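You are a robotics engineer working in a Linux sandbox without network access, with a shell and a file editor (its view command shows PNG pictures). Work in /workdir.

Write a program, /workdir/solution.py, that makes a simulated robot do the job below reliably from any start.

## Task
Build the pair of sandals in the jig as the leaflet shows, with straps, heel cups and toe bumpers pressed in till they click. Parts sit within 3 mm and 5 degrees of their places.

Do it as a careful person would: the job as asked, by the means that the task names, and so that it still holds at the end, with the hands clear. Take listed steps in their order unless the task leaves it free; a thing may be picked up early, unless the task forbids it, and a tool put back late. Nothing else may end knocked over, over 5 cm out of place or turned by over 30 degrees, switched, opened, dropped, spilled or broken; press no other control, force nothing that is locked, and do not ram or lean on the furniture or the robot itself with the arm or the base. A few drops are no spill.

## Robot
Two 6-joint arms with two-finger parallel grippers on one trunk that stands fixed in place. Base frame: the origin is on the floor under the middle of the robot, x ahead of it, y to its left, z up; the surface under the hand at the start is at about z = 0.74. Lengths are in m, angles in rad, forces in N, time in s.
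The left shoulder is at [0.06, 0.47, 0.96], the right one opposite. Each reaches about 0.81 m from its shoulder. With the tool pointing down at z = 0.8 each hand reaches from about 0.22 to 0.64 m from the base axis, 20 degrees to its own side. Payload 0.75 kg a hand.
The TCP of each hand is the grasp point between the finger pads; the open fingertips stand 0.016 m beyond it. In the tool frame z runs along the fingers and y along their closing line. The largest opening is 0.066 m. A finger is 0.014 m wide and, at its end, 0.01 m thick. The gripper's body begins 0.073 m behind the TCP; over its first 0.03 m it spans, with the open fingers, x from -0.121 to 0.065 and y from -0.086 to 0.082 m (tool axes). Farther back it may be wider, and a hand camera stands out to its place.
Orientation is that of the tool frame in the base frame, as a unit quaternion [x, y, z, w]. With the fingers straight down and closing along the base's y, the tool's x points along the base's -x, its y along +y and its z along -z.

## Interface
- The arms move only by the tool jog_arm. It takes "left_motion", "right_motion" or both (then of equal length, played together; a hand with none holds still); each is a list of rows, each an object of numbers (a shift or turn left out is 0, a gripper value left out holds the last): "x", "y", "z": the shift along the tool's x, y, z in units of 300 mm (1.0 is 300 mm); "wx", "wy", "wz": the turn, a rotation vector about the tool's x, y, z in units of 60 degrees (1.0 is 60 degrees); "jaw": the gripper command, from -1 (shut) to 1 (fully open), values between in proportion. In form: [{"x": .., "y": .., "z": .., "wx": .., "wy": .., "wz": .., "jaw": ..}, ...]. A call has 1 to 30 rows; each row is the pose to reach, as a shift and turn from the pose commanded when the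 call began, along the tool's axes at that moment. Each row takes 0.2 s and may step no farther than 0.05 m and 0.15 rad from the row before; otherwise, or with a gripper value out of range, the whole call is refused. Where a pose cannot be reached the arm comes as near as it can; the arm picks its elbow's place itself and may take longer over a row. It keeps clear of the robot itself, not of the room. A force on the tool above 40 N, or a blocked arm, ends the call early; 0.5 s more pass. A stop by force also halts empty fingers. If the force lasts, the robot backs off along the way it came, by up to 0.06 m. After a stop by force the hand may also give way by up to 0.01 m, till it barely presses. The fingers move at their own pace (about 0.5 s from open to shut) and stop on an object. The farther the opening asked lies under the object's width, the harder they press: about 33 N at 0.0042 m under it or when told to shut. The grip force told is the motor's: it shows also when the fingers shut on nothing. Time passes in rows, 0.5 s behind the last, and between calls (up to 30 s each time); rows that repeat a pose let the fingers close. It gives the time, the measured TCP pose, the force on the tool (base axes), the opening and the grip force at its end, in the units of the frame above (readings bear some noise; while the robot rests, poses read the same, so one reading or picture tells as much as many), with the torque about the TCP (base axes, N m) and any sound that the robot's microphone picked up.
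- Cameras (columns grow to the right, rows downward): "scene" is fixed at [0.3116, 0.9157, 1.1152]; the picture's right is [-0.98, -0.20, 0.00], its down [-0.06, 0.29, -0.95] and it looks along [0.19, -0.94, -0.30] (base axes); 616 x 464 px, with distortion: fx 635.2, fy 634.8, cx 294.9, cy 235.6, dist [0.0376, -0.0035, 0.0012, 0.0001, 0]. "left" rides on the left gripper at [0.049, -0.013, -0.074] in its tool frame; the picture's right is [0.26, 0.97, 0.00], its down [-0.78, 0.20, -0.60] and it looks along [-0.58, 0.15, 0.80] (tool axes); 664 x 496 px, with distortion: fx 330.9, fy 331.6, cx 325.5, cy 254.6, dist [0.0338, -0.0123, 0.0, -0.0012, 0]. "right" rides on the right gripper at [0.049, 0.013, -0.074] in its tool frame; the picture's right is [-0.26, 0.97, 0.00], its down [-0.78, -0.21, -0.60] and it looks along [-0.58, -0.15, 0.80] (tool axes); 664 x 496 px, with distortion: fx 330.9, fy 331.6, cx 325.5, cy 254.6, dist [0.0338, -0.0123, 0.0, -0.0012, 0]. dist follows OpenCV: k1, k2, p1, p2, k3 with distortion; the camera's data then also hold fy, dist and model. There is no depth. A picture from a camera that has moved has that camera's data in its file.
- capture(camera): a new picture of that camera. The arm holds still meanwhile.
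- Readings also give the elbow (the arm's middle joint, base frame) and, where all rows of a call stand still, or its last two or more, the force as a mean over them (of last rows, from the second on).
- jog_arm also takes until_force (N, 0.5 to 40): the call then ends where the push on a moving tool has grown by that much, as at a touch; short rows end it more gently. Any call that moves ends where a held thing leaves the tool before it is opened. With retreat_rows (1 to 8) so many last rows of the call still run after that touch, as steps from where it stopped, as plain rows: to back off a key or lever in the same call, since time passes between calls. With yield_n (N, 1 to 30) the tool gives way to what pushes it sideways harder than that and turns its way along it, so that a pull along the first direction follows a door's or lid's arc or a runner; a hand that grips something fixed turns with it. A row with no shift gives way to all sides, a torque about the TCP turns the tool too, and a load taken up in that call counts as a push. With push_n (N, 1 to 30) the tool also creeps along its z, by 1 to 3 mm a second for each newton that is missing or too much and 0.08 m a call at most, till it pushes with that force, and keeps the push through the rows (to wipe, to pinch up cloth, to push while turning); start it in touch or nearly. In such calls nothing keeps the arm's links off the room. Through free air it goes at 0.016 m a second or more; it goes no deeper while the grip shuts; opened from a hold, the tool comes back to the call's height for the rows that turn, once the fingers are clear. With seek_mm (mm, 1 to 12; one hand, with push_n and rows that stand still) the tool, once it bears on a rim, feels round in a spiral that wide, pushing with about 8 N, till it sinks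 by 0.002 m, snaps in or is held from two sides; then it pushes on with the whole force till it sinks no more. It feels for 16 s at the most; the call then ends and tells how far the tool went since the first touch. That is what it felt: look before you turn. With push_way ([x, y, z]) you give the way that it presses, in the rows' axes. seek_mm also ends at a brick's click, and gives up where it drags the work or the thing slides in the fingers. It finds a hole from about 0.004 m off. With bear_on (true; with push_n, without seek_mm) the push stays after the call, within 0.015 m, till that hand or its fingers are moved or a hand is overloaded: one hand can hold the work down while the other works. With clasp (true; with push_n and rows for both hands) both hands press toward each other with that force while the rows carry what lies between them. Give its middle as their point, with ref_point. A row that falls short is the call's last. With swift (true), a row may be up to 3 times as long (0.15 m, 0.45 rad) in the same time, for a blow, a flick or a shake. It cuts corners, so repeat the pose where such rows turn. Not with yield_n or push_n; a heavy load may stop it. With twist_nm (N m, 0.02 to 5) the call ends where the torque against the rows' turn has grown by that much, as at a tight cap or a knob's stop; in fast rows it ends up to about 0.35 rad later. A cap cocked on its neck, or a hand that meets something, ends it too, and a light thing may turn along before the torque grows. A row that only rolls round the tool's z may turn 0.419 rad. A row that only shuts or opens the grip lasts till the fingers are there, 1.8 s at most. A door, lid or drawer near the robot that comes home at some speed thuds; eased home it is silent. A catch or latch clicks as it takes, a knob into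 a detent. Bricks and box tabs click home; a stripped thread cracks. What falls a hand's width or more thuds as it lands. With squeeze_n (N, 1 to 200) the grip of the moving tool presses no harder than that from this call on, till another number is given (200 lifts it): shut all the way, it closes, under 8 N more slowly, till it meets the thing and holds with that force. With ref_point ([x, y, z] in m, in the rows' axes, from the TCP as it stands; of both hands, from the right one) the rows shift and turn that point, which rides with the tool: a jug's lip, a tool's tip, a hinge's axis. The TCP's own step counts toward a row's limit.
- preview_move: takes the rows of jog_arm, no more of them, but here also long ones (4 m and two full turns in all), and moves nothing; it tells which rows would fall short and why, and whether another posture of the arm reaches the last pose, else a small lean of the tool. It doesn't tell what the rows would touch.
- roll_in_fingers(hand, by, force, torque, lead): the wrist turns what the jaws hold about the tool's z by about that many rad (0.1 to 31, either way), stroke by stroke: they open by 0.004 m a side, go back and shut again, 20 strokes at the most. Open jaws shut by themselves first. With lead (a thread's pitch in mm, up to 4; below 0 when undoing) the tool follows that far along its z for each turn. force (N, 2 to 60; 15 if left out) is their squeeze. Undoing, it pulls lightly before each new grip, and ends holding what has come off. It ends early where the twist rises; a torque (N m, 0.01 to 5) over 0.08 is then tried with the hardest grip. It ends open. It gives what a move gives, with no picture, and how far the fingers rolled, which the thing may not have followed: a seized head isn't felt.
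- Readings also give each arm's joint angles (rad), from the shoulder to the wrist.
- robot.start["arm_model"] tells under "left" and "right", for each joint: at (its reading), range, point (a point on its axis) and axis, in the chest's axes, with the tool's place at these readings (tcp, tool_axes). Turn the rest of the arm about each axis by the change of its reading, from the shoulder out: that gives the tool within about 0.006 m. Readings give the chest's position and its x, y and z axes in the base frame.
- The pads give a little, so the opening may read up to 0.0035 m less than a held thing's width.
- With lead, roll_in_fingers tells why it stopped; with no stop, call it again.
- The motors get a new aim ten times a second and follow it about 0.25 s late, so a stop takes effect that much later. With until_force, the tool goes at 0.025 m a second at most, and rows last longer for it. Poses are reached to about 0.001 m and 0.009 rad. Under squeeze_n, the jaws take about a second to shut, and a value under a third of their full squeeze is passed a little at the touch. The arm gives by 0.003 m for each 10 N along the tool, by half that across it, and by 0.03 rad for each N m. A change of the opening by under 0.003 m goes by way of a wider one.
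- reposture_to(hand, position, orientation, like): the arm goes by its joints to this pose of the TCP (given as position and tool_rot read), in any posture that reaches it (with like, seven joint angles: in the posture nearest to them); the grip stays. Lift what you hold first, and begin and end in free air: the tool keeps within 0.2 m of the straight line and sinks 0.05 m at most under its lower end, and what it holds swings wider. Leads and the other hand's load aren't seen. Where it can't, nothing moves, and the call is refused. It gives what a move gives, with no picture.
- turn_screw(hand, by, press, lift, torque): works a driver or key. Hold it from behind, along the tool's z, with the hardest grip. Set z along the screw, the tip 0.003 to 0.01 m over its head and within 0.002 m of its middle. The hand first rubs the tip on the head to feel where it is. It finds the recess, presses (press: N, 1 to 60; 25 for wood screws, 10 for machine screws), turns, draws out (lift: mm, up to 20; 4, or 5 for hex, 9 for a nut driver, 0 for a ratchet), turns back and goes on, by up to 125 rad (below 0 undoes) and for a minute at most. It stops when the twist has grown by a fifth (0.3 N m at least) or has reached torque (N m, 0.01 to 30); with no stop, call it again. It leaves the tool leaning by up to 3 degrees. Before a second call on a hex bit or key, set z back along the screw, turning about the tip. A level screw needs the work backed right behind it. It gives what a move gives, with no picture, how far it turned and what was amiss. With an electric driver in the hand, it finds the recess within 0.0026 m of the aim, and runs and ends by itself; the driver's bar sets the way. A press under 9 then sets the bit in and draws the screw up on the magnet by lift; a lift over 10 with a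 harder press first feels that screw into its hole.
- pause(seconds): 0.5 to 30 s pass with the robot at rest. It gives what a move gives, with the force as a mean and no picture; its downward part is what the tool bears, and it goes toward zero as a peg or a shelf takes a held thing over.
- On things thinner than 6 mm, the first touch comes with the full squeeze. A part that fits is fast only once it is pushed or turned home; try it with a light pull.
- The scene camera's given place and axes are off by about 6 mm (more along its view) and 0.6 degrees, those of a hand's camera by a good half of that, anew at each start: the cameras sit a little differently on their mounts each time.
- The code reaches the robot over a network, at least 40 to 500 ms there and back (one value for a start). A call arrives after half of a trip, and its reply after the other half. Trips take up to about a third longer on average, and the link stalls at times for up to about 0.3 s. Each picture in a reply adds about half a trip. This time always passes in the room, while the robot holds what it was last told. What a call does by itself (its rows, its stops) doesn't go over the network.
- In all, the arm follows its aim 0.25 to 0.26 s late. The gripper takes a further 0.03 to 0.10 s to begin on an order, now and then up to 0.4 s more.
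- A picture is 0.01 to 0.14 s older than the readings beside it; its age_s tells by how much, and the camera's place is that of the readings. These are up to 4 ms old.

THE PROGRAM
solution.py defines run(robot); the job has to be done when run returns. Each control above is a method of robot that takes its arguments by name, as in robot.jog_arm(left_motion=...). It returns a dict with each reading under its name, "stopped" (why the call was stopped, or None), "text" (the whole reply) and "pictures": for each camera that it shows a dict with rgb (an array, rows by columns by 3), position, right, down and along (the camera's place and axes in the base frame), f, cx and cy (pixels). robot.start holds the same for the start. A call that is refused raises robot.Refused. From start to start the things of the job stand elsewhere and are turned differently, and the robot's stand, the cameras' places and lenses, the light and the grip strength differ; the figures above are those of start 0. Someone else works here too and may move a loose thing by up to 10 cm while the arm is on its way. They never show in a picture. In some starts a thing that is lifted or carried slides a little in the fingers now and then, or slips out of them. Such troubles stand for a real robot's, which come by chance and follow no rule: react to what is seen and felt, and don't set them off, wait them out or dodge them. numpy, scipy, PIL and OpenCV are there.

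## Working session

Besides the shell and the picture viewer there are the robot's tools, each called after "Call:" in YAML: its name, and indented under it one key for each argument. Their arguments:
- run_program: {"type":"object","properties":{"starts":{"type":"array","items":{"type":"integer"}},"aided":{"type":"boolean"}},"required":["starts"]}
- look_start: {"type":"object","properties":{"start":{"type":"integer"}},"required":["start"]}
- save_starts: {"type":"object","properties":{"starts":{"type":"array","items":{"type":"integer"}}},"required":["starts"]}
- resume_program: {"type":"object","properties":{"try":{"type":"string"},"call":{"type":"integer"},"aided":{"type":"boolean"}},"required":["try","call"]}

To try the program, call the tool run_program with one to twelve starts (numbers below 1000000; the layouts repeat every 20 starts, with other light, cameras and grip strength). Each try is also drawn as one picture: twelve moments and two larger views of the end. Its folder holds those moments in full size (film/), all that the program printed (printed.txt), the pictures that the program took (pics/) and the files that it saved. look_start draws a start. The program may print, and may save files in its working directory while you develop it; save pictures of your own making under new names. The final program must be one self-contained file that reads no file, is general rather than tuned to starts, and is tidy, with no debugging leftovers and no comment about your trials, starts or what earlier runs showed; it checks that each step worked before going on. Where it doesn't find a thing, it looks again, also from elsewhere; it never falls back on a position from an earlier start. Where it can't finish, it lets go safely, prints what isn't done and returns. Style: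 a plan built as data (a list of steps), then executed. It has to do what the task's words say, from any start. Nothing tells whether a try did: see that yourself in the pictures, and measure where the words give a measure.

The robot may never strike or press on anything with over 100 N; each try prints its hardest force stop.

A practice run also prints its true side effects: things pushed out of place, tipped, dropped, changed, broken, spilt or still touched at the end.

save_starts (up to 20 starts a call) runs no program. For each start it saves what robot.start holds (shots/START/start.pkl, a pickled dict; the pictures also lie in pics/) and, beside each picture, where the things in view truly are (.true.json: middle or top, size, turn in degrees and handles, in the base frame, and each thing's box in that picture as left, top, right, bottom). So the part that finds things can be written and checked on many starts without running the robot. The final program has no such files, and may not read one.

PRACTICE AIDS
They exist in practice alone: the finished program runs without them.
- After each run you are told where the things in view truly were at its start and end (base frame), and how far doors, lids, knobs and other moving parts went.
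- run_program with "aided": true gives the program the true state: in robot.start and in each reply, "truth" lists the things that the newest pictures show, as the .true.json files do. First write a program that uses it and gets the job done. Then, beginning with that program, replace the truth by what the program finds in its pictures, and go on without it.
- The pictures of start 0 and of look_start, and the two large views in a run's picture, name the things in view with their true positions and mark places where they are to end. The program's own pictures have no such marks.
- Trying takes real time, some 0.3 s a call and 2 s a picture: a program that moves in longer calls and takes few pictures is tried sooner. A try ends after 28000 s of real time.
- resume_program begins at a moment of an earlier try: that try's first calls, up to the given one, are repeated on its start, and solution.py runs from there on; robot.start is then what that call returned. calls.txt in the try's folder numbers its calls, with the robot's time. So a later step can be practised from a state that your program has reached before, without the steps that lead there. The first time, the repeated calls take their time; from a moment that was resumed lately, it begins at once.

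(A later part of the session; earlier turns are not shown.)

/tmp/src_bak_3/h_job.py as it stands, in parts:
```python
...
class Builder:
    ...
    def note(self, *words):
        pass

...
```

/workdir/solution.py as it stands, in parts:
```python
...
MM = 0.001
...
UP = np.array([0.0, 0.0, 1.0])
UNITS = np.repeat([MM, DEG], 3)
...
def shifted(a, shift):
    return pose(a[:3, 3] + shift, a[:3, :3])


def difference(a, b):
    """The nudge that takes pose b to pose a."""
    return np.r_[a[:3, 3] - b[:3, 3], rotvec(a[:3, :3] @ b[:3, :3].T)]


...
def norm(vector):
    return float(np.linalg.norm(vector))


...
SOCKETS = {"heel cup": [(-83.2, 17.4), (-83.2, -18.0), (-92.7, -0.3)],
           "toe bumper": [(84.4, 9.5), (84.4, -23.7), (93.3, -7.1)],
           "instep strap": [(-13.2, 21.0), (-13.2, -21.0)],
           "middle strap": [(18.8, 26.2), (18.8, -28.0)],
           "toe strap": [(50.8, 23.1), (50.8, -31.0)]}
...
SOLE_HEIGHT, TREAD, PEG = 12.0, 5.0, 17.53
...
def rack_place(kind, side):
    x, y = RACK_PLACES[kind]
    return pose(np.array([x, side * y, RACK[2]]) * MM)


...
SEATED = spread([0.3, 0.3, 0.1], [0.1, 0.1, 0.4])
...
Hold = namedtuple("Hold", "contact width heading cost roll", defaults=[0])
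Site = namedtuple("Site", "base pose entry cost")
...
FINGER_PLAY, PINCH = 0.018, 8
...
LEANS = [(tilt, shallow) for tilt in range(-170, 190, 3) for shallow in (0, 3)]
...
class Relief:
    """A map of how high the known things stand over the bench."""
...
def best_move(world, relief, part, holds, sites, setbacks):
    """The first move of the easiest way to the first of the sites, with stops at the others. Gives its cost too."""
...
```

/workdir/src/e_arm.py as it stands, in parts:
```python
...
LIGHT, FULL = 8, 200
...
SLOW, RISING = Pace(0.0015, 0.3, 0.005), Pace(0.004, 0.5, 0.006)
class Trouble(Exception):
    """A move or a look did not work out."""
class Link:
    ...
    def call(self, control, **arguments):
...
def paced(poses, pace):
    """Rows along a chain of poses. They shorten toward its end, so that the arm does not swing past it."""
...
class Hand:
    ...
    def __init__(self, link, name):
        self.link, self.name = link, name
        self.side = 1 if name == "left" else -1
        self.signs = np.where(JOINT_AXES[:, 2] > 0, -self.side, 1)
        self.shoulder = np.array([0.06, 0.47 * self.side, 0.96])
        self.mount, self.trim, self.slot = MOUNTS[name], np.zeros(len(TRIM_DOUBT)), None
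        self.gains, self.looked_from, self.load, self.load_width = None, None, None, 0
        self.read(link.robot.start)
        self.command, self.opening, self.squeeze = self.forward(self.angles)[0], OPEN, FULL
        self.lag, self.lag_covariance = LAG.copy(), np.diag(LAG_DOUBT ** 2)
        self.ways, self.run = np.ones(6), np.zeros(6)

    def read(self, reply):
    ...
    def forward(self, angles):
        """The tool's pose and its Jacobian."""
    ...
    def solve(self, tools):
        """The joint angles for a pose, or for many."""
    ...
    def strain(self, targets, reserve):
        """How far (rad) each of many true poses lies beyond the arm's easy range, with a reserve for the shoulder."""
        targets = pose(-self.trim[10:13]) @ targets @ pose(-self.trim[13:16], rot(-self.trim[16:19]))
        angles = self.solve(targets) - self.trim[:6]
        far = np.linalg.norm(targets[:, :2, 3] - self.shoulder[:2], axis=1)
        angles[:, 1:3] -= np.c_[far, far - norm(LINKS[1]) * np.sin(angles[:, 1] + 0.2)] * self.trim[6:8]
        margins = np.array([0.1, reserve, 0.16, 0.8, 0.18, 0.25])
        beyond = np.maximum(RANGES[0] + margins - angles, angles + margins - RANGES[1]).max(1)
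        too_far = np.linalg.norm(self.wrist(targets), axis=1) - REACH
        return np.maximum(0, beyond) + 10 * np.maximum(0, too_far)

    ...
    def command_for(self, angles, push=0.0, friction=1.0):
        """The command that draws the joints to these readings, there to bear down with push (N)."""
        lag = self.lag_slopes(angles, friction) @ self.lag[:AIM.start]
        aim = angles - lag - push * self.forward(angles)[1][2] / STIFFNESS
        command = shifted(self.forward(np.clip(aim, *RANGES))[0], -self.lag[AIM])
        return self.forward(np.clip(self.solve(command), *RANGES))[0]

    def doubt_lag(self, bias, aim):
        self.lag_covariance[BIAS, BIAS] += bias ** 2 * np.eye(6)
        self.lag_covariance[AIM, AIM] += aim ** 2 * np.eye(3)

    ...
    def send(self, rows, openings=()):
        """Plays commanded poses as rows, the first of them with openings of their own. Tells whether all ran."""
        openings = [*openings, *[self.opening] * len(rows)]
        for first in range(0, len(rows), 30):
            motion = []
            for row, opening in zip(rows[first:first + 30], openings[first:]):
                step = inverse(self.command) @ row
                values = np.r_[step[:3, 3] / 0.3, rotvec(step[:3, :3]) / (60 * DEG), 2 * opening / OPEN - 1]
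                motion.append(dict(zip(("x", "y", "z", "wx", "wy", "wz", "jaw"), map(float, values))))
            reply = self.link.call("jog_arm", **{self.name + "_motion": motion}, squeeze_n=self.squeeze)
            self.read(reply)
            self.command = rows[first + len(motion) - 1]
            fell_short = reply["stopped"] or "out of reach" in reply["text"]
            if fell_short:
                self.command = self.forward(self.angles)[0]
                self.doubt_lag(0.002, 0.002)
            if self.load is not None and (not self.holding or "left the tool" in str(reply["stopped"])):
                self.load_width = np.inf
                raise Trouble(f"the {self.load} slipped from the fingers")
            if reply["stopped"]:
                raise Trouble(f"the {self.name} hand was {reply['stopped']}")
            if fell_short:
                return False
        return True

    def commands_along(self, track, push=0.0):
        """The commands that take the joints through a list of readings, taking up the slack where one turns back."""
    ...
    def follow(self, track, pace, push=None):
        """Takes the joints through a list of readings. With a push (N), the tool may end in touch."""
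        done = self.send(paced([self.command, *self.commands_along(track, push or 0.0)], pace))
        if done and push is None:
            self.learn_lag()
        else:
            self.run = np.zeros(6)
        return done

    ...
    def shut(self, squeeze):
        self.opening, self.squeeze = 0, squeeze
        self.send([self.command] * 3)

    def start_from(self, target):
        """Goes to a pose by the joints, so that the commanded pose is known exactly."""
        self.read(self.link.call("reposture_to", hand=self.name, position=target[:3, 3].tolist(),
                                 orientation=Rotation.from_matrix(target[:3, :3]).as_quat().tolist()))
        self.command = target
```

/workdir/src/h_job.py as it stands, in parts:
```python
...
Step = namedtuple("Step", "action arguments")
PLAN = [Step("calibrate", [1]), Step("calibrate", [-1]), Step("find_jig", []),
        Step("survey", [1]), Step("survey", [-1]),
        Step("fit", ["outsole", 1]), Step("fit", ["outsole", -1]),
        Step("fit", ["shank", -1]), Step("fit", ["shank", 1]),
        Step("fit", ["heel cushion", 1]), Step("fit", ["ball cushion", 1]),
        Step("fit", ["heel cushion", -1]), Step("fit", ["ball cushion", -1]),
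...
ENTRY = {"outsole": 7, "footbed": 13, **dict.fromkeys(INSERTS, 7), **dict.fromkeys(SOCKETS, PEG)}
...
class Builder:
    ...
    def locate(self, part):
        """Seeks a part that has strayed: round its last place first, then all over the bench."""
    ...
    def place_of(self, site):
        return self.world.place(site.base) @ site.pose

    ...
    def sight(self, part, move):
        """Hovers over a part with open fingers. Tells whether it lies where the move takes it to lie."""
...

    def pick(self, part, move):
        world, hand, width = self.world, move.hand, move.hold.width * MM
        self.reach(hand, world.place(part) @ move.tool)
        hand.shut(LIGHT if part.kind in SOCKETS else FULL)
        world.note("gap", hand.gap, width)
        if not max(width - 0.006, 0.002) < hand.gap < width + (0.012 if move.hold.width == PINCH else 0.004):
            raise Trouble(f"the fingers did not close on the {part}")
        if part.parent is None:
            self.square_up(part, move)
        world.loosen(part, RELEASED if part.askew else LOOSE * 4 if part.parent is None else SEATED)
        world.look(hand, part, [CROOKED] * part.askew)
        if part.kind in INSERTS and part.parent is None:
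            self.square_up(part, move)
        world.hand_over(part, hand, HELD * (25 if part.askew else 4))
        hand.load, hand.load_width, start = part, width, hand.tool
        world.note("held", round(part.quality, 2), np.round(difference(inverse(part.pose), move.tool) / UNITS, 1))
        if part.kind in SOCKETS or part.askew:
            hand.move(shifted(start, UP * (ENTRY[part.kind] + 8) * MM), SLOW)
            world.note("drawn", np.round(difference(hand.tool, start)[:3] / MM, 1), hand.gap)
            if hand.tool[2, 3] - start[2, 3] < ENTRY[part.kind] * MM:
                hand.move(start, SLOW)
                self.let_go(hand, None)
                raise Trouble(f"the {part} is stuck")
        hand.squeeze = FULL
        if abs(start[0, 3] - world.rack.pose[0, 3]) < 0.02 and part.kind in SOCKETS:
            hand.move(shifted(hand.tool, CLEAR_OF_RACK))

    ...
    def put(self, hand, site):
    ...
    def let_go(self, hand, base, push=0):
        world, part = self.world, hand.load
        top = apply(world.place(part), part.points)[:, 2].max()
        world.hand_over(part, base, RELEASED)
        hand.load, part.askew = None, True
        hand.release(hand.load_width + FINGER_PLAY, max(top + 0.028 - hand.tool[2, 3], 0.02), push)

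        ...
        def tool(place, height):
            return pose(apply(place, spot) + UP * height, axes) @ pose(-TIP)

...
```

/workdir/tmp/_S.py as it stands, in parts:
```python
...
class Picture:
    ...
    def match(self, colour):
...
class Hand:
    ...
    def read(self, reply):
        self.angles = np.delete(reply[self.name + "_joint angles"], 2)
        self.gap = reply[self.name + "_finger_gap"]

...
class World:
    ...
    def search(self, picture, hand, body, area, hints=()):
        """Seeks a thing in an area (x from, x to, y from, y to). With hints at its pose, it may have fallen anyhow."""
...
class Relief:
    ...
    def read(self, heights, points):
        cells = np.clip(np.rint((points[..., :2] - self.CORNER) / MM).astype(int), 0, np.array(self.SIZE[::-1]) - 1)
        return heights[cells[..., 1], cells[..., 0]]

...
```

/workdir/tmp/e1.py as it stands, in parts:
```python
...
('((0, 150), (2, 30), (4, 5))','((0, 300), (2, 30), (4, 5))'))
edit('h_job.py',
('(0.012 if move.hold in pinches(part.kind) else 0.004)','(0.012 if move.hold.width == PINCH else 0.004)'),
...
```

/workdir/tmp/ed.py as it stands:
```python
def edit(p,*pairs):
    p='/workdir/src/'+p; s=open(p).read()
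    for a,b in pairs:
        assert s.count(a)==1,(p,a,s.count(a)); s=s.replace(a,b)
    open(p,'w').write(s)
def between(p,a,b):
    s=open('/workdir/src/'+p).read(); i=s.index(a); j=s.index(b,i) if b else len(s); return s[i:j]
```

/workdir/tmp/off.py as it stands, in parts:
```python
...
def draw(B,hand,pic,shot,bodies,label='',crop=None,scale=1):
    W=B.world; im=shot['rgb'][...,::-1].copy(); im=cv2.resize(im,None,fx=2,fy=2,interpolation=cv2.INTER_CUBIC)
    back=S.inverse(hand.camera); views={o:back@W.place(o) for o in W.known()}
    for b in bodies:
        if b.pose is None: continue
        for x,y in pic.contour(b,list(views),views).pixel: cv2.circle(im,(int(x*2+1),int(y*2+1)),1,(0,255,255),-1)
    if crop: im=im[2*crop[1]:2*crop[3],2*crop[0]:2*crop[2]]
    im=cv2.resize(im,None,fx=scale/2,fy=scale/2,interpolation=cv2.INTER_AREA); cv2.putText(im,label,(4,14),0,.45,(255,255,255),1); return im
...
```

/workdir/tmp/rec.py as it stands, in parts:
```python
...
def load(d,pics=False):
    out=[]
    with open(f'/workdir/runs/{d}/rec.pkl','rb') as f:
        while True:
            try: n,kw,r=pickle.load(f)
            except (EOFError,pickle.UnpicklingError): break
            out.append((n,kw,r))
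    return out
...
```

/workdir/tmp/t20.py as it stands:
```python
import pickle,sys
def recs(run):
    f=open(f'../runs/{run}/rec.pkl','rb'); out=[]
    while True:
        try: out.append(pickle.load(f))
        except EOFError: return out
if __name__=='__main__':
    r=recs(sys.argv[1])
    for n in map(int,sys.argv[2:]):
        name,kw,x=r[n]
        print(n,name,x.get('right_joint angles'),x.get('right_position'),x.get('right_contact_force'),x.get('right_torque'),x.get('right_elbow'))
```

```bash
cd /workdir/tmp; cat > t23.py <<'E'
import re,glob,sys,numpy as np
from t20 import recs
np.set_printoptions(suppress=True,precision=1,linewidth=200)
rows=[]
for d in sorted(glob.glob(f'../runs/{sys.argv[1]}_start*')):
    run=d.split('/')[-1]; L=open(d+'/log.txt').read().splitlines(); R=None
    plan=None
    for i,l in enumerate(L):
        if ' plan ' in l: plan=l
        if ' gap ' in l and 'left heel cup' in plan and re.search(r' 8\. +-?(45|50)',plan):
            n=int(re.match(r'\[(\d+)',l).group(1))
            if n>620: break
            R=R or recs(run); hand=plan.split()[5]
            nxt=L[i+2] if i+2<len(L) else ''
            res='slip' if '!!' in nxt or 'slip' in nxt else 'stuck' if 'stuck' in L[i+3] else 'ok'
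            f=lambda k,q:np.array(R[k][2][hand+'_'+q])
            rows.append((res,re.search(r'(-?\d+)\. +0\.\] \((\d+), (\d)',plan).groups(),run[9:],L[i-1].split('reach')[1][:17],round(float(l.split()[2])*1000,1),L[i+1].split('held')[-1].strip(),f(n+2,'contact_force'),re.search(r'\[([^\]]*)\] 0',nxt).group(1) if res!='slip' else ''))
for r in sorted(rows,key=lambda r:(r[1][2],r[0],r[1])): print(r[0],'/'.join(r[1]),*r[2:])
E
python t23.py 022 | sed 's/  */ /g'
```

```text
ok 45/52/0 13 [-1.2 0.7 -0.9 6.5 0.86 [ 0.5 0. -0.3 1.6 -0. -3.6] [ 7.6 5.8 -2.8] 0.8 0. 31.2
ok 45/52/0 15 [-0.8 0.1 -1.7 7.6 0.87 [-0.1 -0.6 -2.5 -0.3 -0.1 -0.8] [ 4.2 2.9 -2.4] -0.9 -0.3 29.1
ok 45/55/0 13 [ 1.2 -0.9 -1.6 7.6 0.92 [ 0.2 0. -1.2 0.4 -2.1 -2.4] [ 8.9 5.8 -2.9] 0.3 0.3 29.3
ok 45/55/0 13 [-0.2 0.1 1.1 7.3 0.44 [ 0.4 1.8 1.3 -0.4 -0.2 -0. ] [ 6.4 3.6 -2.5] -1.5 -0.6 25.6
ok 45/55/0 13 [-0.7 0.9 2.6 7.9 0.87 [ 1.8 0.4 1.3 2. 2.5 -1.1] [ 8.5 4.4 -4. ] -0.1 1. 29.1
ok 45/55/0 15 [ 1.8 -0.8 1.1 7.3 0.82 [ 0.2 0.1 -1.7 -0. -1.8 -2.5] [ 7.2 4.4 -3.4] 0.1 -0.3 26.6
ok 45/55/0 15 [-0.4 0.3 -1.4 7.2 0.66 [ 0.4 0.8 -0.5 -0.2 -0.3 -0.7] [ 5.7 3.2 -3.1] -0.1 -0.9 27.2
ok 45/55/0 15 [ 0.9 -0.7 2. 7.0 0.87 [ 0.1 -0.1 1.6 0.7 -0.2 -2.1] [ 5.4 2.4 -3. ] 0.9 0.8 31.7
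ok 45/55/0 6 [-0.2 0.8 0. 7.1 0.68 [ 1.8 0.9 0.5 -0. -0.3 -0.5] [ 1.9 2.1 -2.9] -1.9 0.7 28.4
ok 45/55/0 9 [ 1. -0.8 -0.1 7.5 0.88 [-0.2 -0.6 -1. 0.9 -0.2 -2.5] [ 8.3 4.4 -3.2] -0.4 3. 36.6
ok 45/58/0 0 [-0.4 0.9 0.9 7.2 0.93 [-0.1 -0.7 0.8 3.5 -0.5 -2.1] [ 4.1 2. -3.4] -0.3 -2. 22.7
ok 45/58/0 0 [-0.7 -1.1 -1. 7.9 0.45 [-1.3 -0.3 -0.3 -0.2 -0. -0.2] [ 5.5 2.5 -4. ] 0. -0.6 25.6
ok 45/58/0 0 [-0.4 0.4 -0.4 7.8 0.87 [-0.2 -0.9 -1.5 0.6 0.5 -0. ] [ 8.2 4.5 -4.1] 0.8 0.6 32.6
ok 45/58/0 11 [ 1.3 -2. -1.7 6.9 0.76 [ 0.9 0.4 0.2 0.2 -0.6 -0.6] [ 6.5 2.6 -3.5] -0. -0.6 29. 
ok 45/58/0 11 [ 1.2 0.3 1.4 7.1 0.95 [ 0.9 1. 2.6 0.4 -1.2 -3.6] [ 7. 3.6 -4.2] 0.5 -2.5 25.8
ok 45/58/0 11 [-0.4 0.7 -1.5 8.0 0.9 [ 0.9 -0.1 -2.4 0.8 2. -0.3] [ 4.8 2.8 -3.5] -0.5 0.6 28.5
ok 45/58/0 14 [ 0.2 1.1 0.9 7.4 0.45 [-0.5 1.6 0.6 -0.4 -0.3 0.3] [ 5.7 2. -2.9] -0.5 -0.7 27. 
ok 45/58/0 14 [ 0.7 -0.9 1.6 7.1 0.77 [ 0. 0.3 1.3 -0.2 -0.4 -0.7] [ 8.5 4.8 -4. ] -1.4 -0.2 25.1
ok 45/58/0 14 [-0.4 0.6 0.3 7.3 0.76 [ 0.1 0.3 -0.1 -0.2 -0.1 -0.5] [ 6.8 3.4 -3.9] -1.4 0.4 25.3
ok 50/61/0 1 [-0.1 0.5 1.1 8.0 0.95 [ 0.6 0.4 1.8 0.4 -0. -2.3] [ 5.6 3.9 -3.9] -2.6 1.7 26.6
ok 50/61/0 9 [-1. 1.2 0.2 8.2 0.91 [ 0.4 0.6 0.4 1.6 -0.3 -2.6] [ 4.4 1.8 -4.7] 1.2 1.6 35.5
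ok 50/61/0 9 [-0.5 0.4 0.8 8.2 0.66 [ 0. 1. 0.2 0. -0.6 -0.5] [ 4.8 2.3 -4.7] 0. 1.4 33.9
slip 45/58/0 11 [-0.6 0.8 -1.6 7.1 0.73 [ 0.5 0.8 0.7 0.3 -0.2 -0.8] [ 6.6 3.4 -3.4] 
stuck 45/52/0 13 [ 1.1 -1.3 -1.2 7.0 0.36 [ 0.7 1.9 1.3 0.4 -0.2 0.1] [ 8.1 4.5 -9. ] -2.4 -6.1 5.5
stuck 45/55/0 13 [ 1. -0.1 1.3 6.4 0.72 [ 1. 1. 2.3 0.2 -0.4 -0.8] [ 11.7 6.5 -10.7] -2.8 -5.3 5.3
stuck 45/55/0 13 [ 0.2 0.4 0.6 6.8 0.3 [ 0.4 1.8 1.9 0.1 -0.4 0. ] [11.5 6.4 -9.5] -3.5 -4.6 5. 
stuck 45/55/0 15 [ 1. -0.5 0.8 6.7 0.73 [ 0.8 0.9 1.1 0.1 -0.3 -0.7] [ 12.5 7.7 -11.3] -3.5 -5.1 3. 
stuck 45/55/0 15 [ 0.5 0.6 -1.3 7.0 0.65 [ 1.2 1.3 -1.7 0.2 -0.3 -0.8] [11.8 5.6 -9.8] -2. -6.3 5.5
stuck 45/55/0 3 [ 0.9 -0.4 -0.2 7.3 0.73 [ 0.6 0.4 -0.6 0.2 -0. -0.6] [15.7 9.1 -9.8] -3. -4.8 3.2
stuck 45/55/0 3 [ 1.3 0.2 1.1 6.6 0.86 [ 1.4 0.9 0.8 0.9 -0.4 -2.7] [ 15.8 9.6 -10.3] -1.6 -3.8 3.5
stuck 45/55/0 3 [ 0.2 1.6 0.5 6.7 0.86 [ 2.5 1.7 1.7 0.6 -0. -2.6] [ 13.7 8.3 -10.1] -2.5 -3.7 4.5
stuck 45/55/0 9 [ 0.9 -0.7 -0.8 6.6 0.77 [ 1.2 0.9 0.5 0.5 -0.4 -0.8] [ 16.7 8.7 -10. ] -3.8 -3.9 4.1
stuck 45/55/0 9 [-0.9 1.6 1. 6.4 0.83 [ 0.5 0.4 1.3 0.7 0.5 -4.3] [ 17.1 11.8 -10.9] -3.2 -3.8 4.8
stuck 45/55/0 9 [ 0.5 1.1 0.3 7.0 0.85 [ 1.3 1.2 0.5 -0. -0. -3.8] [ 17. 12.3 -11. ] -2. -4.2 5. 
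stuck 45/55/0 9 [-0. 0.1 -0.5 6.9 0.86 [ 0.5 0.4 0.2 0.2 -0.3 -2.8] [ 17.8 12.7 -11.5] -2.4 -3.9 4.7
stuck 45/58/0 0 [-0.6 0.6 -1.2 7.0 0.76 [ 0.7 0.9 -0.6 0.1 -0.4 -0.8] [ 15.1 8. -12.5] -2.3 -5.4 3.9
stuck 45/58/0 0 [-0.5 1.2 0.7 7.4 0.9 [ 0. 0. 1.1 0.8 -1.5 -2.4] [ 10.9 5.8 -10.8] -2.4 -5.5 4.5
stuck 45/58/0 0 [ 0.1 0.5 1.4 6.5 0.9 [ 0.5 0.6 1. 1. -0.8 -3.1] [ 11.5 5. -10.4] -2.3 -4.9 5.1
stuck 45/58/0 11 [ 1. -0.8 1.3 6.8 0.82 [ 0.9 0.8 1.7 0.1 -0.1 -1.1] [ 13.6 7.1 -10.2] -2.4 -4.9 4.7
stuck 45/61/0 6 [-0.3 0.4 -0.7 7.1 0.75 [ 1.1 0.3 0.1 0.2 -0.1 -0.7] [ 10.6 5.6 -12.6] -4. -3.4 3.1
stuck 45/61/0 6 [ 0. 1.7 1.1 7.0 0.91 [ 1.1 0.5 -0.1 1.4 -0.4 -2.1] [ 11.2 6.2 -13.4] -2.1 -5.2 2.6
stuck 50/61/0 9 [-0.4 0.8 1.5 7.7 0.34 [-0.3 1.4 0.3 0.1 0.3 -0.1] [ 10.8 5.5 -13.4] -1.9 -5.1 4.9
ok -45/58/3 10 [ 1.5 0.8 1.2 6.3 0.84 [ 0.7 -0.9 1.1 -0.8 -0.8 2.2] [ 4.9 -2.4 -3.8] -2. -0.2 24.2
ok 45/52/3 0 [ 1. -0.2 0.3 6.1 0.81 [ 1.5 1.2 2.2 0.3 -0.3 -0.8] [ 3.4 2.6 -2.6] -1.1 0.1 28.2
ok 45/52/3 11 [-0.2 0.5 1.6 6.3 0.94 [-0. 0. 0.4 0.6 0.3 -2. ] [ 7. 4. -3.4] -0.8 -1.1 25.4
ok 45/52/3 14 [ 1. -0.5 -0.4 6.4 0.61 [ 0.2 0.7 0.5 0.4 -0.1 -0.6] [ 9.2 5.7 -2.8] -0.2 -0.1 27.4
ok 45/52/3 7 [-0.5 -1.6 0. 6.2 0.83 [-0.9 -0.4 -0.6 0. -0.3 -0.3] [ 6.2 4. -3.4] -2. 0.2 25.6
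ok 45/55/3 1 [ 0.3 0.3 0.3 6.1 0.26 [ 0.5 2.2 2.9 0.6 -0.3 0.1] [ 8.3 6.3 -3.4] -1.7 -0.7 26.3
ok 45/55/3 1 [ 1.1 0.2 -0.2 6.6 0.71 [ 1.2 1.2 -0.1 0.5 -0.2 -0.7] [ 5.2 1.8 -3. ] -2.8 -1.3 23.5
ok 45/58/3 10 [ 0.2 0.5 1.1 6.3 0.5 [ 1. 1.8 2.5 0.5 -0.6 -0.5] [ 6.7 4.2 -3.6] -2. 0.2 25.1
ok 45/58/3 10 [ 0.2 0.9 0.4 6.3 0.88 [ 0.4 0.7 0.1 0.9 -1.6 -2.5] [ 5.3 2.9 -3.9] -2.8 -0.9 24.5
ok 45/58/3 10 [ 2. -2.2 1.7 6.8 0.8 [ 0.6 0.5 1.5 0.3 -0.7 -0.5] [ 2.5 2.9 -3.6] -1.2 1.4 26.3
ok 45/58/3 18 [ 0.6 -0.2 -0.5 6.4 0.94 [ 0.5 0.8 0.6 1.2 -1.5 -2.8] [ 7.2 2.6 -4.2] -2.2 0.9 25.1
ok 45/58/3 18 [-0.2 -2.1 -1.7 8.2 0.64 [-1.3 -0.9 -1.8 -0.1 0. -0.2] [ 7.4 4. -4. ] -1.8 -0.5 21.5
ok 45/58/3 18 [-1. 1.8 -0.1 6.5 0.76 [ 0.4 2.1 1.5 0.6 1. -11.8] [ 7.7 4.1 -3.6] -1.5 1.5 25.4
ok 45/58/3 3 [ 0.1 1.7 0.9 6.6 0.36 [0.1 2.6 0.3 0.3 0.1 0.2] [ 4.2 1.8 -3.6] -0.6 -0.3 26.6
ok 45/58/3 3 [ 0. 0.2 0.9 6.5 0.78 [ 0.4 0.7 0.6 0.5 -0.2 -0.7] [ 6.2 3.1 -3.7] -1.7 0.7 27.5
ok 45/58/3 3 [ 0.4 -0.6 1.9 6.7 0.57 [-0.9 0.1 -0.5 0.1 -0.2 -0.1] [ 5.8 1.6 -3.7] -1. 1.6 24.3
ok 45/58/3 6 [-0.5 0.1 -0.4 6.4 0.81 [-0.1 -0.3 -0.1 1.3 1. -2. ] [ 3.7 2.4 -2.4] -1.6 1.3 27.3
ok 45/58/3 6 [ 1. -0.8 -0.4 6.5 0.31 [ 0.4 1.6 0.5 0.4 0. -0.1] [ 6. 1.8 -6.4] -0.2 -2.6 17.9
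ok 45/58/3 6 [ 2. -1.1 0.4 5.9 0.71 [ 0.8 1.9 0.3 -1.4 1. -7.9] [ 6.9 2.3 -3.3] -0.8 -1. 26. 
ok 45/58/3 7 [-0.3 -1.1 -1.4 6.3 0.75 [-0.1 0.3 0.3 0.2 -0.4 -0.5] [ 7.8 3.7 -4.4] -0.8 0.4 26. 
ok 45/58/3 7 [-0.3 -0.8 0.6 6.2 0.33 [-0.2 2. 2.6 0.2 -0.4 0.2] [ 3.2 0.9 -2.5] -0.5 0.5 22.6
ok 45/58/3 7 [-0.5 -0. 0.4 6.9 0.77 [-0.2 -0. 0.2 -0. -0.2 -0.2] [ 2.5 1.5 -3.5] -1.2 0.8 22.8
slip 45/58/3 10 [-0.2 0.1 0.5 6.2 0.8 [ 0.8 1.2 2.2 0. -0.8 -0.9] [-0.8 -0.2 0.2] 
slip 45/58/3 18 [-0.4 0.6 0.5 6.3 0.35 [ 0.4 2.7 3.7 -0.2 -0.4 0. ] [-1.6 -0.7 0.6] 
slip 45/58/3 18 [ 1. -1.3 -0.6 6.4 0.93 [ 0.1 0.2 0.8 2. -1. -2.2] [-1.7 -1.5 1.5] 
slip 45/58/3 6 [ 0.6 -0.8 0.5 8.2 0.81 [ 0. -0.4 -1.6 -0.2 -0.3 0.2] [-2.2 -1. 0.2] 
stuck 45/58/3 0 [-0.1 2. 0.2 6.6 0.14 [ 0.8 4. 2.5 -0.2 -0.5 0.2] [ 6.3 2.7 -6.8] 0.1 -5.8 14.7
stuck 45/58/3 10 [ 0.2 1.7 1. 6.2 0.91 [ 0.6 0.7 1. 2.2 -0.4 -3.6] [11.5 5.7 -9.7] -2.8 -5.4 4. 
```

```bash
cd /workdir/tmp; python - <<'E'
from ed import edit
edit('e_arm.py',
('''        self.ways, self.run = np.ones(6), np.zeros(6)
''','''        self.ways, self.run, self.adrift = np.ones(6), np.zeros(6), False
'''),
("margins = np.array([0.1, reserve, 0.16, 0.8, 0.18, 0.25])","margins = np.array([0.1, reserve, 0.16, 0.8, 0.24, 0.25])"),
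('''            fell_short = reply["stopped"] or "out of reach" in reply["text"]
            if fell_short:
                self.command = self.forward(self.angles)[0]
                self.doubt_lag(0.002, 0.002)
''','''            fell_short = reply["stopped"] or "out of reach" in reply["text"]
            if fell_short:
                self.command, self.adrift = self.command_for(self.angles, friction=0.5), True
                self.take_up()
'''),
('''        done = self.send(paced([self.command, *self.commands_along(track, push or 0.0)], pace))
        if done and push is None:
''','''        self.take_up()
        done = self.send(paced([self.command, *self.commands_along(track, push or 0.0)], pace))
        if done and push is None and not self.adrift:
'''),
('''    def start_from(self, target):
        """Goes to a pose by the joints, so that the commanded pose is known exactly."""
        self.read(self.link.call("reposture_to", hand=self.name, position=target[:3, 3].tolist(),
                                 orientation=Rotation.from_matrix(target[:3, :3]).as_quat().tolist()))
        self.command = target
''','''    def start_from(self, target):
        """Goes to a pose by the joints, so that the commanded pose is known exactly."""
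        reply = self.link.call("reposture_to", hand=self.name, position=target[:3, 3].tolist(),
                               orientation=Rotation.from_matrix(target[:3, :3]).as_quat().tolist(),
                               like=np.insert(self.solve(target), 2, 0).tolist())
        self.read(reply)
        self.adrift = bool(reply["stopped"])
        self.command = self.command_for(self.angles, friction=0.5) if self.adrift else target

    def take_up(self):
        """A move that ends early leaves the commanded pose in doubt. This settles it again."""
        if self.adrift:
            with suppress(Trouble):
                self.start_from(self.command)
'''))
edit('h_job.py',
('''            hand.move(shifted(start, UP * (ENTRY[part.kind] + 8) * MM), SLOW)
            world.note("drawn", np.round(difference(hand.tool, start)[:3] / MM, 1), hand.gap)
            if hand.tool[2, 3] - start[2, 3] < ENTRY[part.kind] * MM:
                hand.move(start, SLOW)
                self.let_go(hand, None)
                raise Trouble(f"the {part} is stuck")
''','''            self.draw(hand, (ENTRY[part.kind] + 4) * MM)
'''),
('''    def pick(self, part, move):
''','''    def draw(self, hand, height):
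        """Pulls the held part straight up in short steps; an arm that falls behind would drag it aside and jam it."""
        start, part, pull, risen = hand.tool, hand.load, 1.5, 0
        for step in [2] + [5] * 9:
            before = risen
            hand.move(shifted(start, UP * (risen + step * MM)), SLOW, -pull)
            risen = hand.tool[2, 3] - start[2, 3]
            self.world.note("  draw", pull, np.round(difference(hand.tool, start)[:3] / MM, 1), hand.gap, self.link.robot.last[hand.name + "_contact_force"])
            if risen > height:
                return
            pull = min(pull + 1.5, 9) if risen - before < 2 * MM else pull
        hand.move(start, SLOW)
        self.let_go(hand, None)
        raise Trouble(f"the {part} is stuck")

    def pick(self, part, move):
'''),
("hand.shut(LIGHT if part.kind in SOCKETS else FULL)","hand.shut(globals().get('XSQ', LIGHT) if part.kind in SOCKETS else FULL)"))
E
cat > x2.py <<'E'


def _cycle(self, heading, shallow, squeeze):
    global XSQ
    world = self.world
    self.part = part = self.parts["heel cup", 1]
    site = Site(world.rack, rack_place("heel cup", 1), PEG + 1e-6, 0)
    if part.pose is None:
        self.locate(part)
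    XSQ = squeeze
    LEANS[:] = [(t, shallow) for t in range(46, 60, 3)]
    move = best_move(world, Relief(world, [part]), part, [Hold((5.5, 18.6, 32.5), PINCH, heading, 60)], [site], Counter())[1]
    world.note("variant", heading, shallow, squeeze)
    if move and self.sight(part, move):
        self.pick(part, move)
        self.put(move.hand, move.site)
        off = difference(part.last_place, self.place_of(site)) / UNITS
        world.note("back", np.round(off, 1))
        if norm(off[:3]) < 4:
            world.put(part, world.rack, rack_place("heel cup", 1), SEATED)
            part.askew = False


Builder.cycle = _cycle
CLEAR_OF_RACK = np.array([0, 0, 0.001])
ATTEMPTS = 3
PLAN[3:] = [Step("cycle", [h, sh, sq]) for h in (39, 45) for sh in (0, 3) for sq in (8, 20)]
E
cd ..; python mk.py exp tmp/x2.py; python -c "import ast;ast.parse(open('solution.py').read())"; python -c "
import json;p=json.load(open('params.json'));print(p['cup'],p['cupw'],p['cuptop'],p['cuph'],p['hole'],p['pegd'],p['peg'])"
```

```text
1983 lines
[[7.883250868102567, 19.740538274261585], [-0.6937463047893815, 13.105403448439079], [-4.221082069332453, 6.511290509144581], [-5.127704120017951, 0]] 5.960062367528985 33.59508214395128 [[-83.2, 17.4], [-83.2, -18.0], [-92.7, -0.3]] 6.350737640691622 5.595997585969995 17.529344471280336
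```

Call:
run_program:
  starts: [0,3,9,13,15,6]
  aided: true

```text
start 0: the program ran to its end; ended at 10 s after 7 calls; force stops 0; side effects: none; picture: runs/023_start0/film.png
truly, at the start (base frame, m): left outsole middle [0.487, 0.14, 0.746], turned -4.0 degrees; left footbed middle [0.445, 0.25, 0.746], turned -10.0 degrees; heel cushion middle [0.517, 0.38, 0.75], turned 15.0 degrees; ball cushion middle [0.579, 0.366, 0.75], turned 7.0 degrees; shank middle [0.464, 0.372, 0.747], turned -29.0 degrees; right outsole middle [0.482, -0.233, 0.746], turned -4.0 degrees; right footbed middle [0.48, -0.358, 0.746], turned 10.0 degrees; heel cushion middle [0.343, -0.425, 0.75], turned 29.0 degrees; ball cushion middle [0.455, -0.483, 0.75], turned 1.0 degrees; shank middle [0.467, -0.441, 0.747], turned 24.0 degrees; heel cup middle [0.64, -0.007, 0.77], turned 0.0 degrees; toe bumper middle [0.64, 0.076, 0.762], turned 0.0 degrees; instep strap middle [0.64, 0.159, 0.777], turned 0.0 degrees; middle strap middle [0.64, 0.242, 0.772], turned 0.0 degrees; toe strap middle [0.64, 0.325, 0.768], turned 0.0 degrees; heel cup middle [0.64, -0.093, 0.77], turned 0.0 degrees
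truly, at the end (base frame, m): left outsole middle [0.487, 0.14, 0.746], turned -4.0 degrees; left footbed middle [0.445, 0.25, 0.746], turned -10.0 degrees; heel cushion middle [0.517, 0.38, 0.75], turned 15.0 degrees; ball cushion middle [0.579, 0.366, 0.75], turned 7.0 degrees; shank middle [0.464, 0.372, 0.747], turned -29.0 degrees; right outsole middle [0.482, -0.233, 0.746], turned -4.0 degrees; right footbed middle [0.48, -0.358, 0.746], turned 10.0 degrees; heel cushion middle [0.343, -0.425, 0.75], turned 29.0 degrees; ball cushion middle [0.455, -0.483, 0.75], turned 1.0 degrees; shank middle [0.467, -0.441, 0.747], turned 24.0 degrees; heel cup middle [0.64, -0.007, 0.77], turned 0.0 degrees; toe bumper middle [0.64, 0.076, 0.762], turned 0.0 degrees; instep strap middle [0.64, 0.159, 0.777], turned 0.0 degrees; middle strap middle [0.64, 0.242, 0.772], turned 0.0 degrees; toe strap middle [0.64, 0.325, 0.768], turned 0.0 degrees; heel cup middle [0.64, -0.093, 0.77], turned 0.0 degrees
Both sandals are built.
calls 7 pics 3 real 13 cpu 3

start 3: the program ran to its end; ended at 225 s after 128 calls; force stops 0; side effects: none; picture: runs/023_start3/film.png
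truly, at the start (base frame, m): left outsole middle [0.492, 0.15, 0.746], turned -1.0 degrees; left footbed middle [0.443, 0.256, 0.746], turned 0.0 degrees; heel cushion middle [0.406, 0.362, 0.75], turned 16.0 degrees; ball cushion middle [0.451, 0.355, 0.75], turned 1.0 degrees; shank middle [0.5, 0.391, 0.747], turned 6.0 degrees; right outsole middle [0.437, -0.227, 0.746], turned 0.0 degrees; right footbed middle [0.434, -0.37, 0.746], turned -3.0 degrees; heel cushion middle [0.37, -0.441, 0.75], turned -4.0 degrees; ball cushion middle [0.415, -0.487, 0.75], turned 11.0 degrees; shank middle [0.529, -0.485, 0.747], turned -4.0 degrees; heel cup middle [0.64, -0.007, 0.77], turned 0.0 degrees; toe bumper middle [0.64, 0.076, 0.762], turned 0.0 degrees; instep strap middle [0.64, 0.159, 0.777], turned 0.0 degrees; middle strap middle [0.64, 0.242, 0.772], turned 0.0 degrees; toe strap middle [0.64, 0.325, 0.768], turned 0.0 degrees; heel cup middle [0.64, -0.093, 0.77], turned 0.0 degrees
truly, at the end (base frame, m): left outsole middle [0.492, 0.15, 0.746], turned -1.0 degrees; left footbed middle [0.443, 0.256, 0.746], turned 0.0 degrees; heel cushion middle [0.406, 0.362, 0.75], turned 16.0 degrees; ball cushion middle [0.451, 0.355, 0.75], turned 1.0 degrees; shank middle [0.5, 0.391, 0.747], turned 6.0 degrees; right outsole middle [0.437, -0.227, 0.746], turned 0.0 degrees; right footbed middle [0.434, -0.37, 0.746], turned -3.0 degrees; heel cushion middle [0.37, -0.441, 0.75], turned -4.0 degrees; ball cushion middle [0.415, -0.487, 0.75], turned 11.0 degrees; shank middle [0.529, -0.485, 0.747], turned -4.0 degrees; heel cup middle [0.64, -0.007, 0.77], turned 2.0 degrees; toe bumper middle [0.64, 0.076, 0.762], turned 0.0 degrees; instep strap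 middle [0.64, 0.159, 0.777], turned 0.0 degrees; middle strap middle [0.64, 0.242, 0.772], turned 0.0 degrees; toe strap middle [0.64, 0.325, 0.768], turned 0.0 degrees; heel cup middle [0.64, -0.093, 0.77], turned 0.0 degrees
Both sandals are built.
calls 128 pics 32 real 211 cpu 18

start 9: the program ran to its end; ended at 276 s after 143 calls; force stops 0; side effects: none; picture: runs/023_start9/film.png
truly, at the start (base frame, m): left outsole middle [0.46, 0.138, 0.746], turned 0.0 degrees; left footbed middle [0.492, 0.268, 0.746], turned -4.0 degrees; heel cushion middle [0.427, 0.387, 0.75], turned -26.0 degrees; ball cushion middle [0.352, 0.229, 0.75], turned 10.0 degrees; shank middle [0.488, 0.346, 0.747], turned -21.0 degrees; right outsole middle [0.461, -0.247, 0.746], turned 6.0 degrees; right footbed middle [0.436, -0.361, 0.746], turned 0.0 degrees; heel cushion middle [0.371, -0.467, 0.75], turned -35.0 degrees; ball cushion middle [0.434, -0.45, 0.75], turned 21.0 degrees; shank middle [0.574, -0.432, 0.747], turned -14.0 degrees; heel cup middle [0.64, -0.007, 0.77], turned 0.0 degrees; toe bumper middle [0.64, 0.076, 0.762], turned 0.0 degrees; instep strap middle [0.64, 0.159, 0.777], turned 0.0 degrees; middle strap middle [0.64, 0.242, 0.772], turned 0.0 degrees; toe strap middle [0.64, 0.325, 0.768], turned 0.0 degrees; heel cup middle [0.64, -0.093, 0.77], turned 0.0 degrees
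truly, at the end (base frame, m): left outsole middle [0.46, 0.138, 0.746], turned 0.0 degrees; left footbed middle [0.492, 0.268, 0.746], turned -4.0 degrees; heel cushion middle [0.427, 0.387, 0.75], turned -26.0 degrees; ball cushion middle [0.352, 0.229, 0.75], turned 10.0 degrees; shank middle [0.488, 0.346, 0.747], turned -21.0 degrees; right outsole middle [0.461, -0.247, 0.746], turned 6.0 degrees; right footbed middle [0.436, -0.361, 0.746], turned 0.0 degrees; heel cushion middle [0.371, -0.467, 0.75], turned -35.0 degrees; shank middle [0.574, -0.432, 0.747], turned -14.0 degrees; heel cup middle [0.679, 0.009, 0.761], turned -161.0 degrees; toe bumper middle [0.64, 0.076, 0.762], turned 0.0 degrees; instep strap middle [0.64, 0.159, 0.777], turned 0.0 degrees; middle strap middle [0.64, 0.242, 0.772], turned 0.0 degrees; toe strap middle [0.64, 0.325, 0.768], turned 0.0 degrees; heel cup middle [0.64, -0.093, 0.77], turned 0.0 degrees; toe bumper middle [0.64, -0.176, 0.762], turned 0.0 degrees
CRASH if isinstance(thing, Hand) else self.place(thing.parent) @ thing.pose
                                                      ~~~~~~~~~~~~~~~~~~~~~~~~~^~~~~~~~~~~~
ValueError: matmul: Input operand 1 does not have enough dimensions (has 0, gufunc core with signature (n?,k),(k,m?)->(n?,m?) requires 1)

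Trouble: the left heel cup slipped from the fingers.
calls 143 pics 36 real 256 cpu 21

start 13: the program ran to its end; ended at 412 s after 178 calls; force stops 0; side effects: none; picture: runs/023_start13/film.png
truly, at the start (base frame, m): left outsole middle [0.494, 0.12, 0.746], turned 0.0 degrees; left footbed middle [0.479, 0.258, 0.746], turned -8.0 degrees; heel cushion middle [0.47, 0.383, 0.75], turned 24.0 degrees; ball cushion middle [0.402, 0.384, 0.75], turned -11.0 degrees; shank middle [0.505, 0.329, 0.747], turned 2.0 degrees; right outsole middle [0.491, -0.242, 0.746], turned 8.0 degrees; right footbed middle [0.454, -0.353, 0.746], turned 5.0 degrees; heel cushion middle [0.347, -0.449, 0.75], turned -14.0 degrees; ball cushion middle [0.431, -0.457, 0.75], turned 10.0 degrees; shank middle [0.581, -0.428, 0.747], turned 11.0 degrees; heel cup middle [0.64, -0.007, 0.77], turned 0.0 degrees; toe bumper middle [0.64, 0.076, 0.762], turned 0.0 degrees; instep strap middle [0.64, 0.159, 0.777], turned 0.0 degrees; middle strap middle [0.64, 0.242, 0.772], turned 0.0 degrees; toe strap middle [0.64, 0.325, 0.768], turned 0.0 degrees; heel cup middle [0.64, -0.093, 0.77], turned 0.0 degrees
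truly, at the end (base frame, m): left outsole middle [0.494, 0.12, 0.746], turned 0.0 degrees; left footbed middle [0.479, 0.258, 0.746], turned -8.0 degrees; ball cushion middle [0.402, 0.384, 0.75], turned -11.0 degrees; shank middle [0.505, 0.329, 0.747], turned 2.0 degrees; right outsole middle [0.491, -0.242, 0.746], turned 8.0 degrees; right footbed middle [0.454, -0.353, 0.746], turned 5.0 degrees; heel cushion middle [0.347, -0.449, 0.75], turned -14.0 degrees; ball cushion middle [0.431, -0.457, 0.75], turned 10.0 degrees; shank middle [0.581, -0.428, 0.747], turned 11.0 degrees; heel cup middle [0.64, -0.007, 0.77], turned 0.0 degrees; toe bumper middle [0.64, 0.076, 0.762], turned 0.0 degrees; instep strap middle [0.64, 0.159, 0.777], turned 0.0 degrees; middle strap middle [0.64, 0.242, 0.772], turned 0.0 degrees; toe strap middle [0.64, 0.325, 0.768], turned 0.0 degrees; heel cup middle [0.64, -0.093, 0.77], turned 0.0 degrees; toe bumper middle [0.64, -0.176, 0.762], turned 0.0 degrees
Both sandals are built.
calls 178 pics 45 real 357 cpu 27

start 15: the program ran to its end; ended at 9 s after 7 calls; force stops 0; side effects: none; picture: runs/023_start15/film.png
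truly, at the start (base frame, m): left outsole middle [0.481, 0.135, 0.746], turned -7.0 degrees; left footbed middle [0.501, 0.25, 0.746], turned 0.0 degrees; heel cushion middle [0.349, 0.36, 0.75], turned -21.0 degrees; ball cushion middle [0.429, 0.375, 0.75], turned 10.0 degrees; shank middle [0.566, 0.378, 0.747], turned 30.0 degrees; right outsole middle [0.492, -0.249, 0.746], turned 6.0 degrees; right footbed middle [0.501, -0.368, 0.746], turned 1.0 degrees; heel cushion middle [0.361, -0.403, 0.75], turned 30.0 degrees; ball cushion middle [0.444, -0.471, 0.75], turned -4.0 degrees; shank middle [0.531, -0.442, 0.747], turned -29.0 degrees; heel cup middle [0.64, -0.007, 0.77], turned 0.0 degrees; toe bumper middle [0.64, 0.076, 0.762], turned 0.0 degrees; instep strap middle [0.64, 0.159, 0.777], turned 0.0 degrees; middle strap middle [0.64, 0.242, 0.772], turned 0.0 degrees; toe strap middle [0.64, 0.325, 0.768], turned 0.0 degrees; heel cup middle [0.64, -0.093, 0.77], turned 0.0 degrees
truly, at the end (base frame, m): left outsole middle [0.481, 0.135, 0.746], turned -7.0 degrees; left footbed middle [0.501, 0.25, 0.746], turned 0.0 degrees; heel cushion middle [0.349, 0.36, 0.75], turned -21.0 degrees; ball cushion middle [0.429, 0.375, 0.75], turned 10.0 degrees; shank middle [0.566, 0.378, 0.747], turned 30.0 degrees; right outsole middle [0.492, -0.249, 0.746], turned 6.0 degrees; right footbed middle [0.501, -0.368, 0.746], turned 1.0 degrees; heel cushion middle [0.361, -0.403, 0.75], turned 30.0 degrees; ball cushion middle [0.444, -0.471, 0.75], turned -4.0 degrees; shank middle [0.531, -0.442, 0.747], turned -29.0 degrees; heel cup middle [0.64, -0.007, 0.77], turned 0.0 degrees; toe bumper middle [0.64, 0.076, 0.762], turned 0.0 degrees; instep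 strap middle [0.64, 0.159, 0.777], turned 0.0 degrees; middle strap middle [0.64, 0.242, 0.772], turned 0.0 degrees; toe strap middle [0.64, 0.325, 0.768], turned 0.0 degrees; heel cup middle [0.64, -0.093, 0.77], turned 0.0 degrees
Both sandals are built.
calls 7 pics 3 real 12 cpu 3

start 6: the program ran to its end; ended at 230 s after 117 calls; force stops 0; side effects: none; picture: runs/023_start6/film.png
truly, at the start (base frame, m): left outsole middle [0.429, 0.13, 0.746], turned -1.0 degrees; left footbed middle [0.458, 0.257, 0.746], turned -10.0 degrees; heel cushion middle [0.354, 0.383, 0.75], turned -20.0 degrees; ball cushion middle [0.424, 0.341, 0.75], turned -4.0 degrees; shank middle [0.483, 0.336, 0.747], turned -10.0 degrees; right outsole middle [0.458, -0.247, 0.746], turned 6.0 degrees; right footbed middle [0.459, -0.367, 0.746], turned 1.0 degrees; heel cushion middle [0.378, -0.457, 0.75], turned 15.0 degrees; ball cushion middle [0.441, -0.483, 0.75], turned -20.0 degrees; shank middle [0.463, -0.435, 0.747], turned -7.0 degrees; heel cup middle [0.64, -0.007, 0.77], turned 0.0 degrees; toe bumper middle [0.64, 0.076, 0.762], turned 0.0 degrees; instep strap middle [0.64, 0.159, 0.777], turned 0.0 degrees; middle strap middle [0.64, 0.242, 0.772], turned 0.0 degrees; toe strap middle [0.64, 0.325, 0.768], turned 0.0 degrees; heel cup middle [0.64, -0.093, 0.77], turned 0.0 degrees
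truly, at the end (base frame, m): left outsole middle [0.429, 0.13, 0.746], turned -1.0 degrees; left footbed middle [0.458, 0.257, 0.746], turned -10.0 degrees; heel cushion middle [0.354, 0.383, 0.75], turned -20.0 degrees; ball cushion middle [0.424, 0.341, 0.75], turned -4.0 degrees; shank middle [0.483, 0.336, 0.747], turned -10.0 degrees; right outsole middle [0.458, -0.247, 0.746], turned 6.0 degrees; right footbed middle [0.459, -0.367, 0.746], turned 1.0 degrees; heel cushion middle [0.378, -0.457, 0.75], turned 15.0 degrees; ball cushion middle [0.441, -0.483, 0.75], turned -20.0 degrees; shank middle [0.463, -0.435, 0.747], turned -7.0 degrees; heel cup middle [0.64, -0.007, 0.77], turned 2.0 degrees; toe bumper middle [0.64, 0.076, 0.762], turned 0.0 degrees; instep strap middle [0.64, 0.159, 0.777], turned 0.0 degrees; middle strap middle [0.64, 0.242, 0.772], turned 0.0 degrees; toe strap middle [0.64, 0.325, 0.768], turned 0.0 degrees; heel cup middle [0.64, -0.093, 0.77], turned 0.0 degrees
Both sandals are built.
calls 117 pics 31 real 215 cpu 18
```

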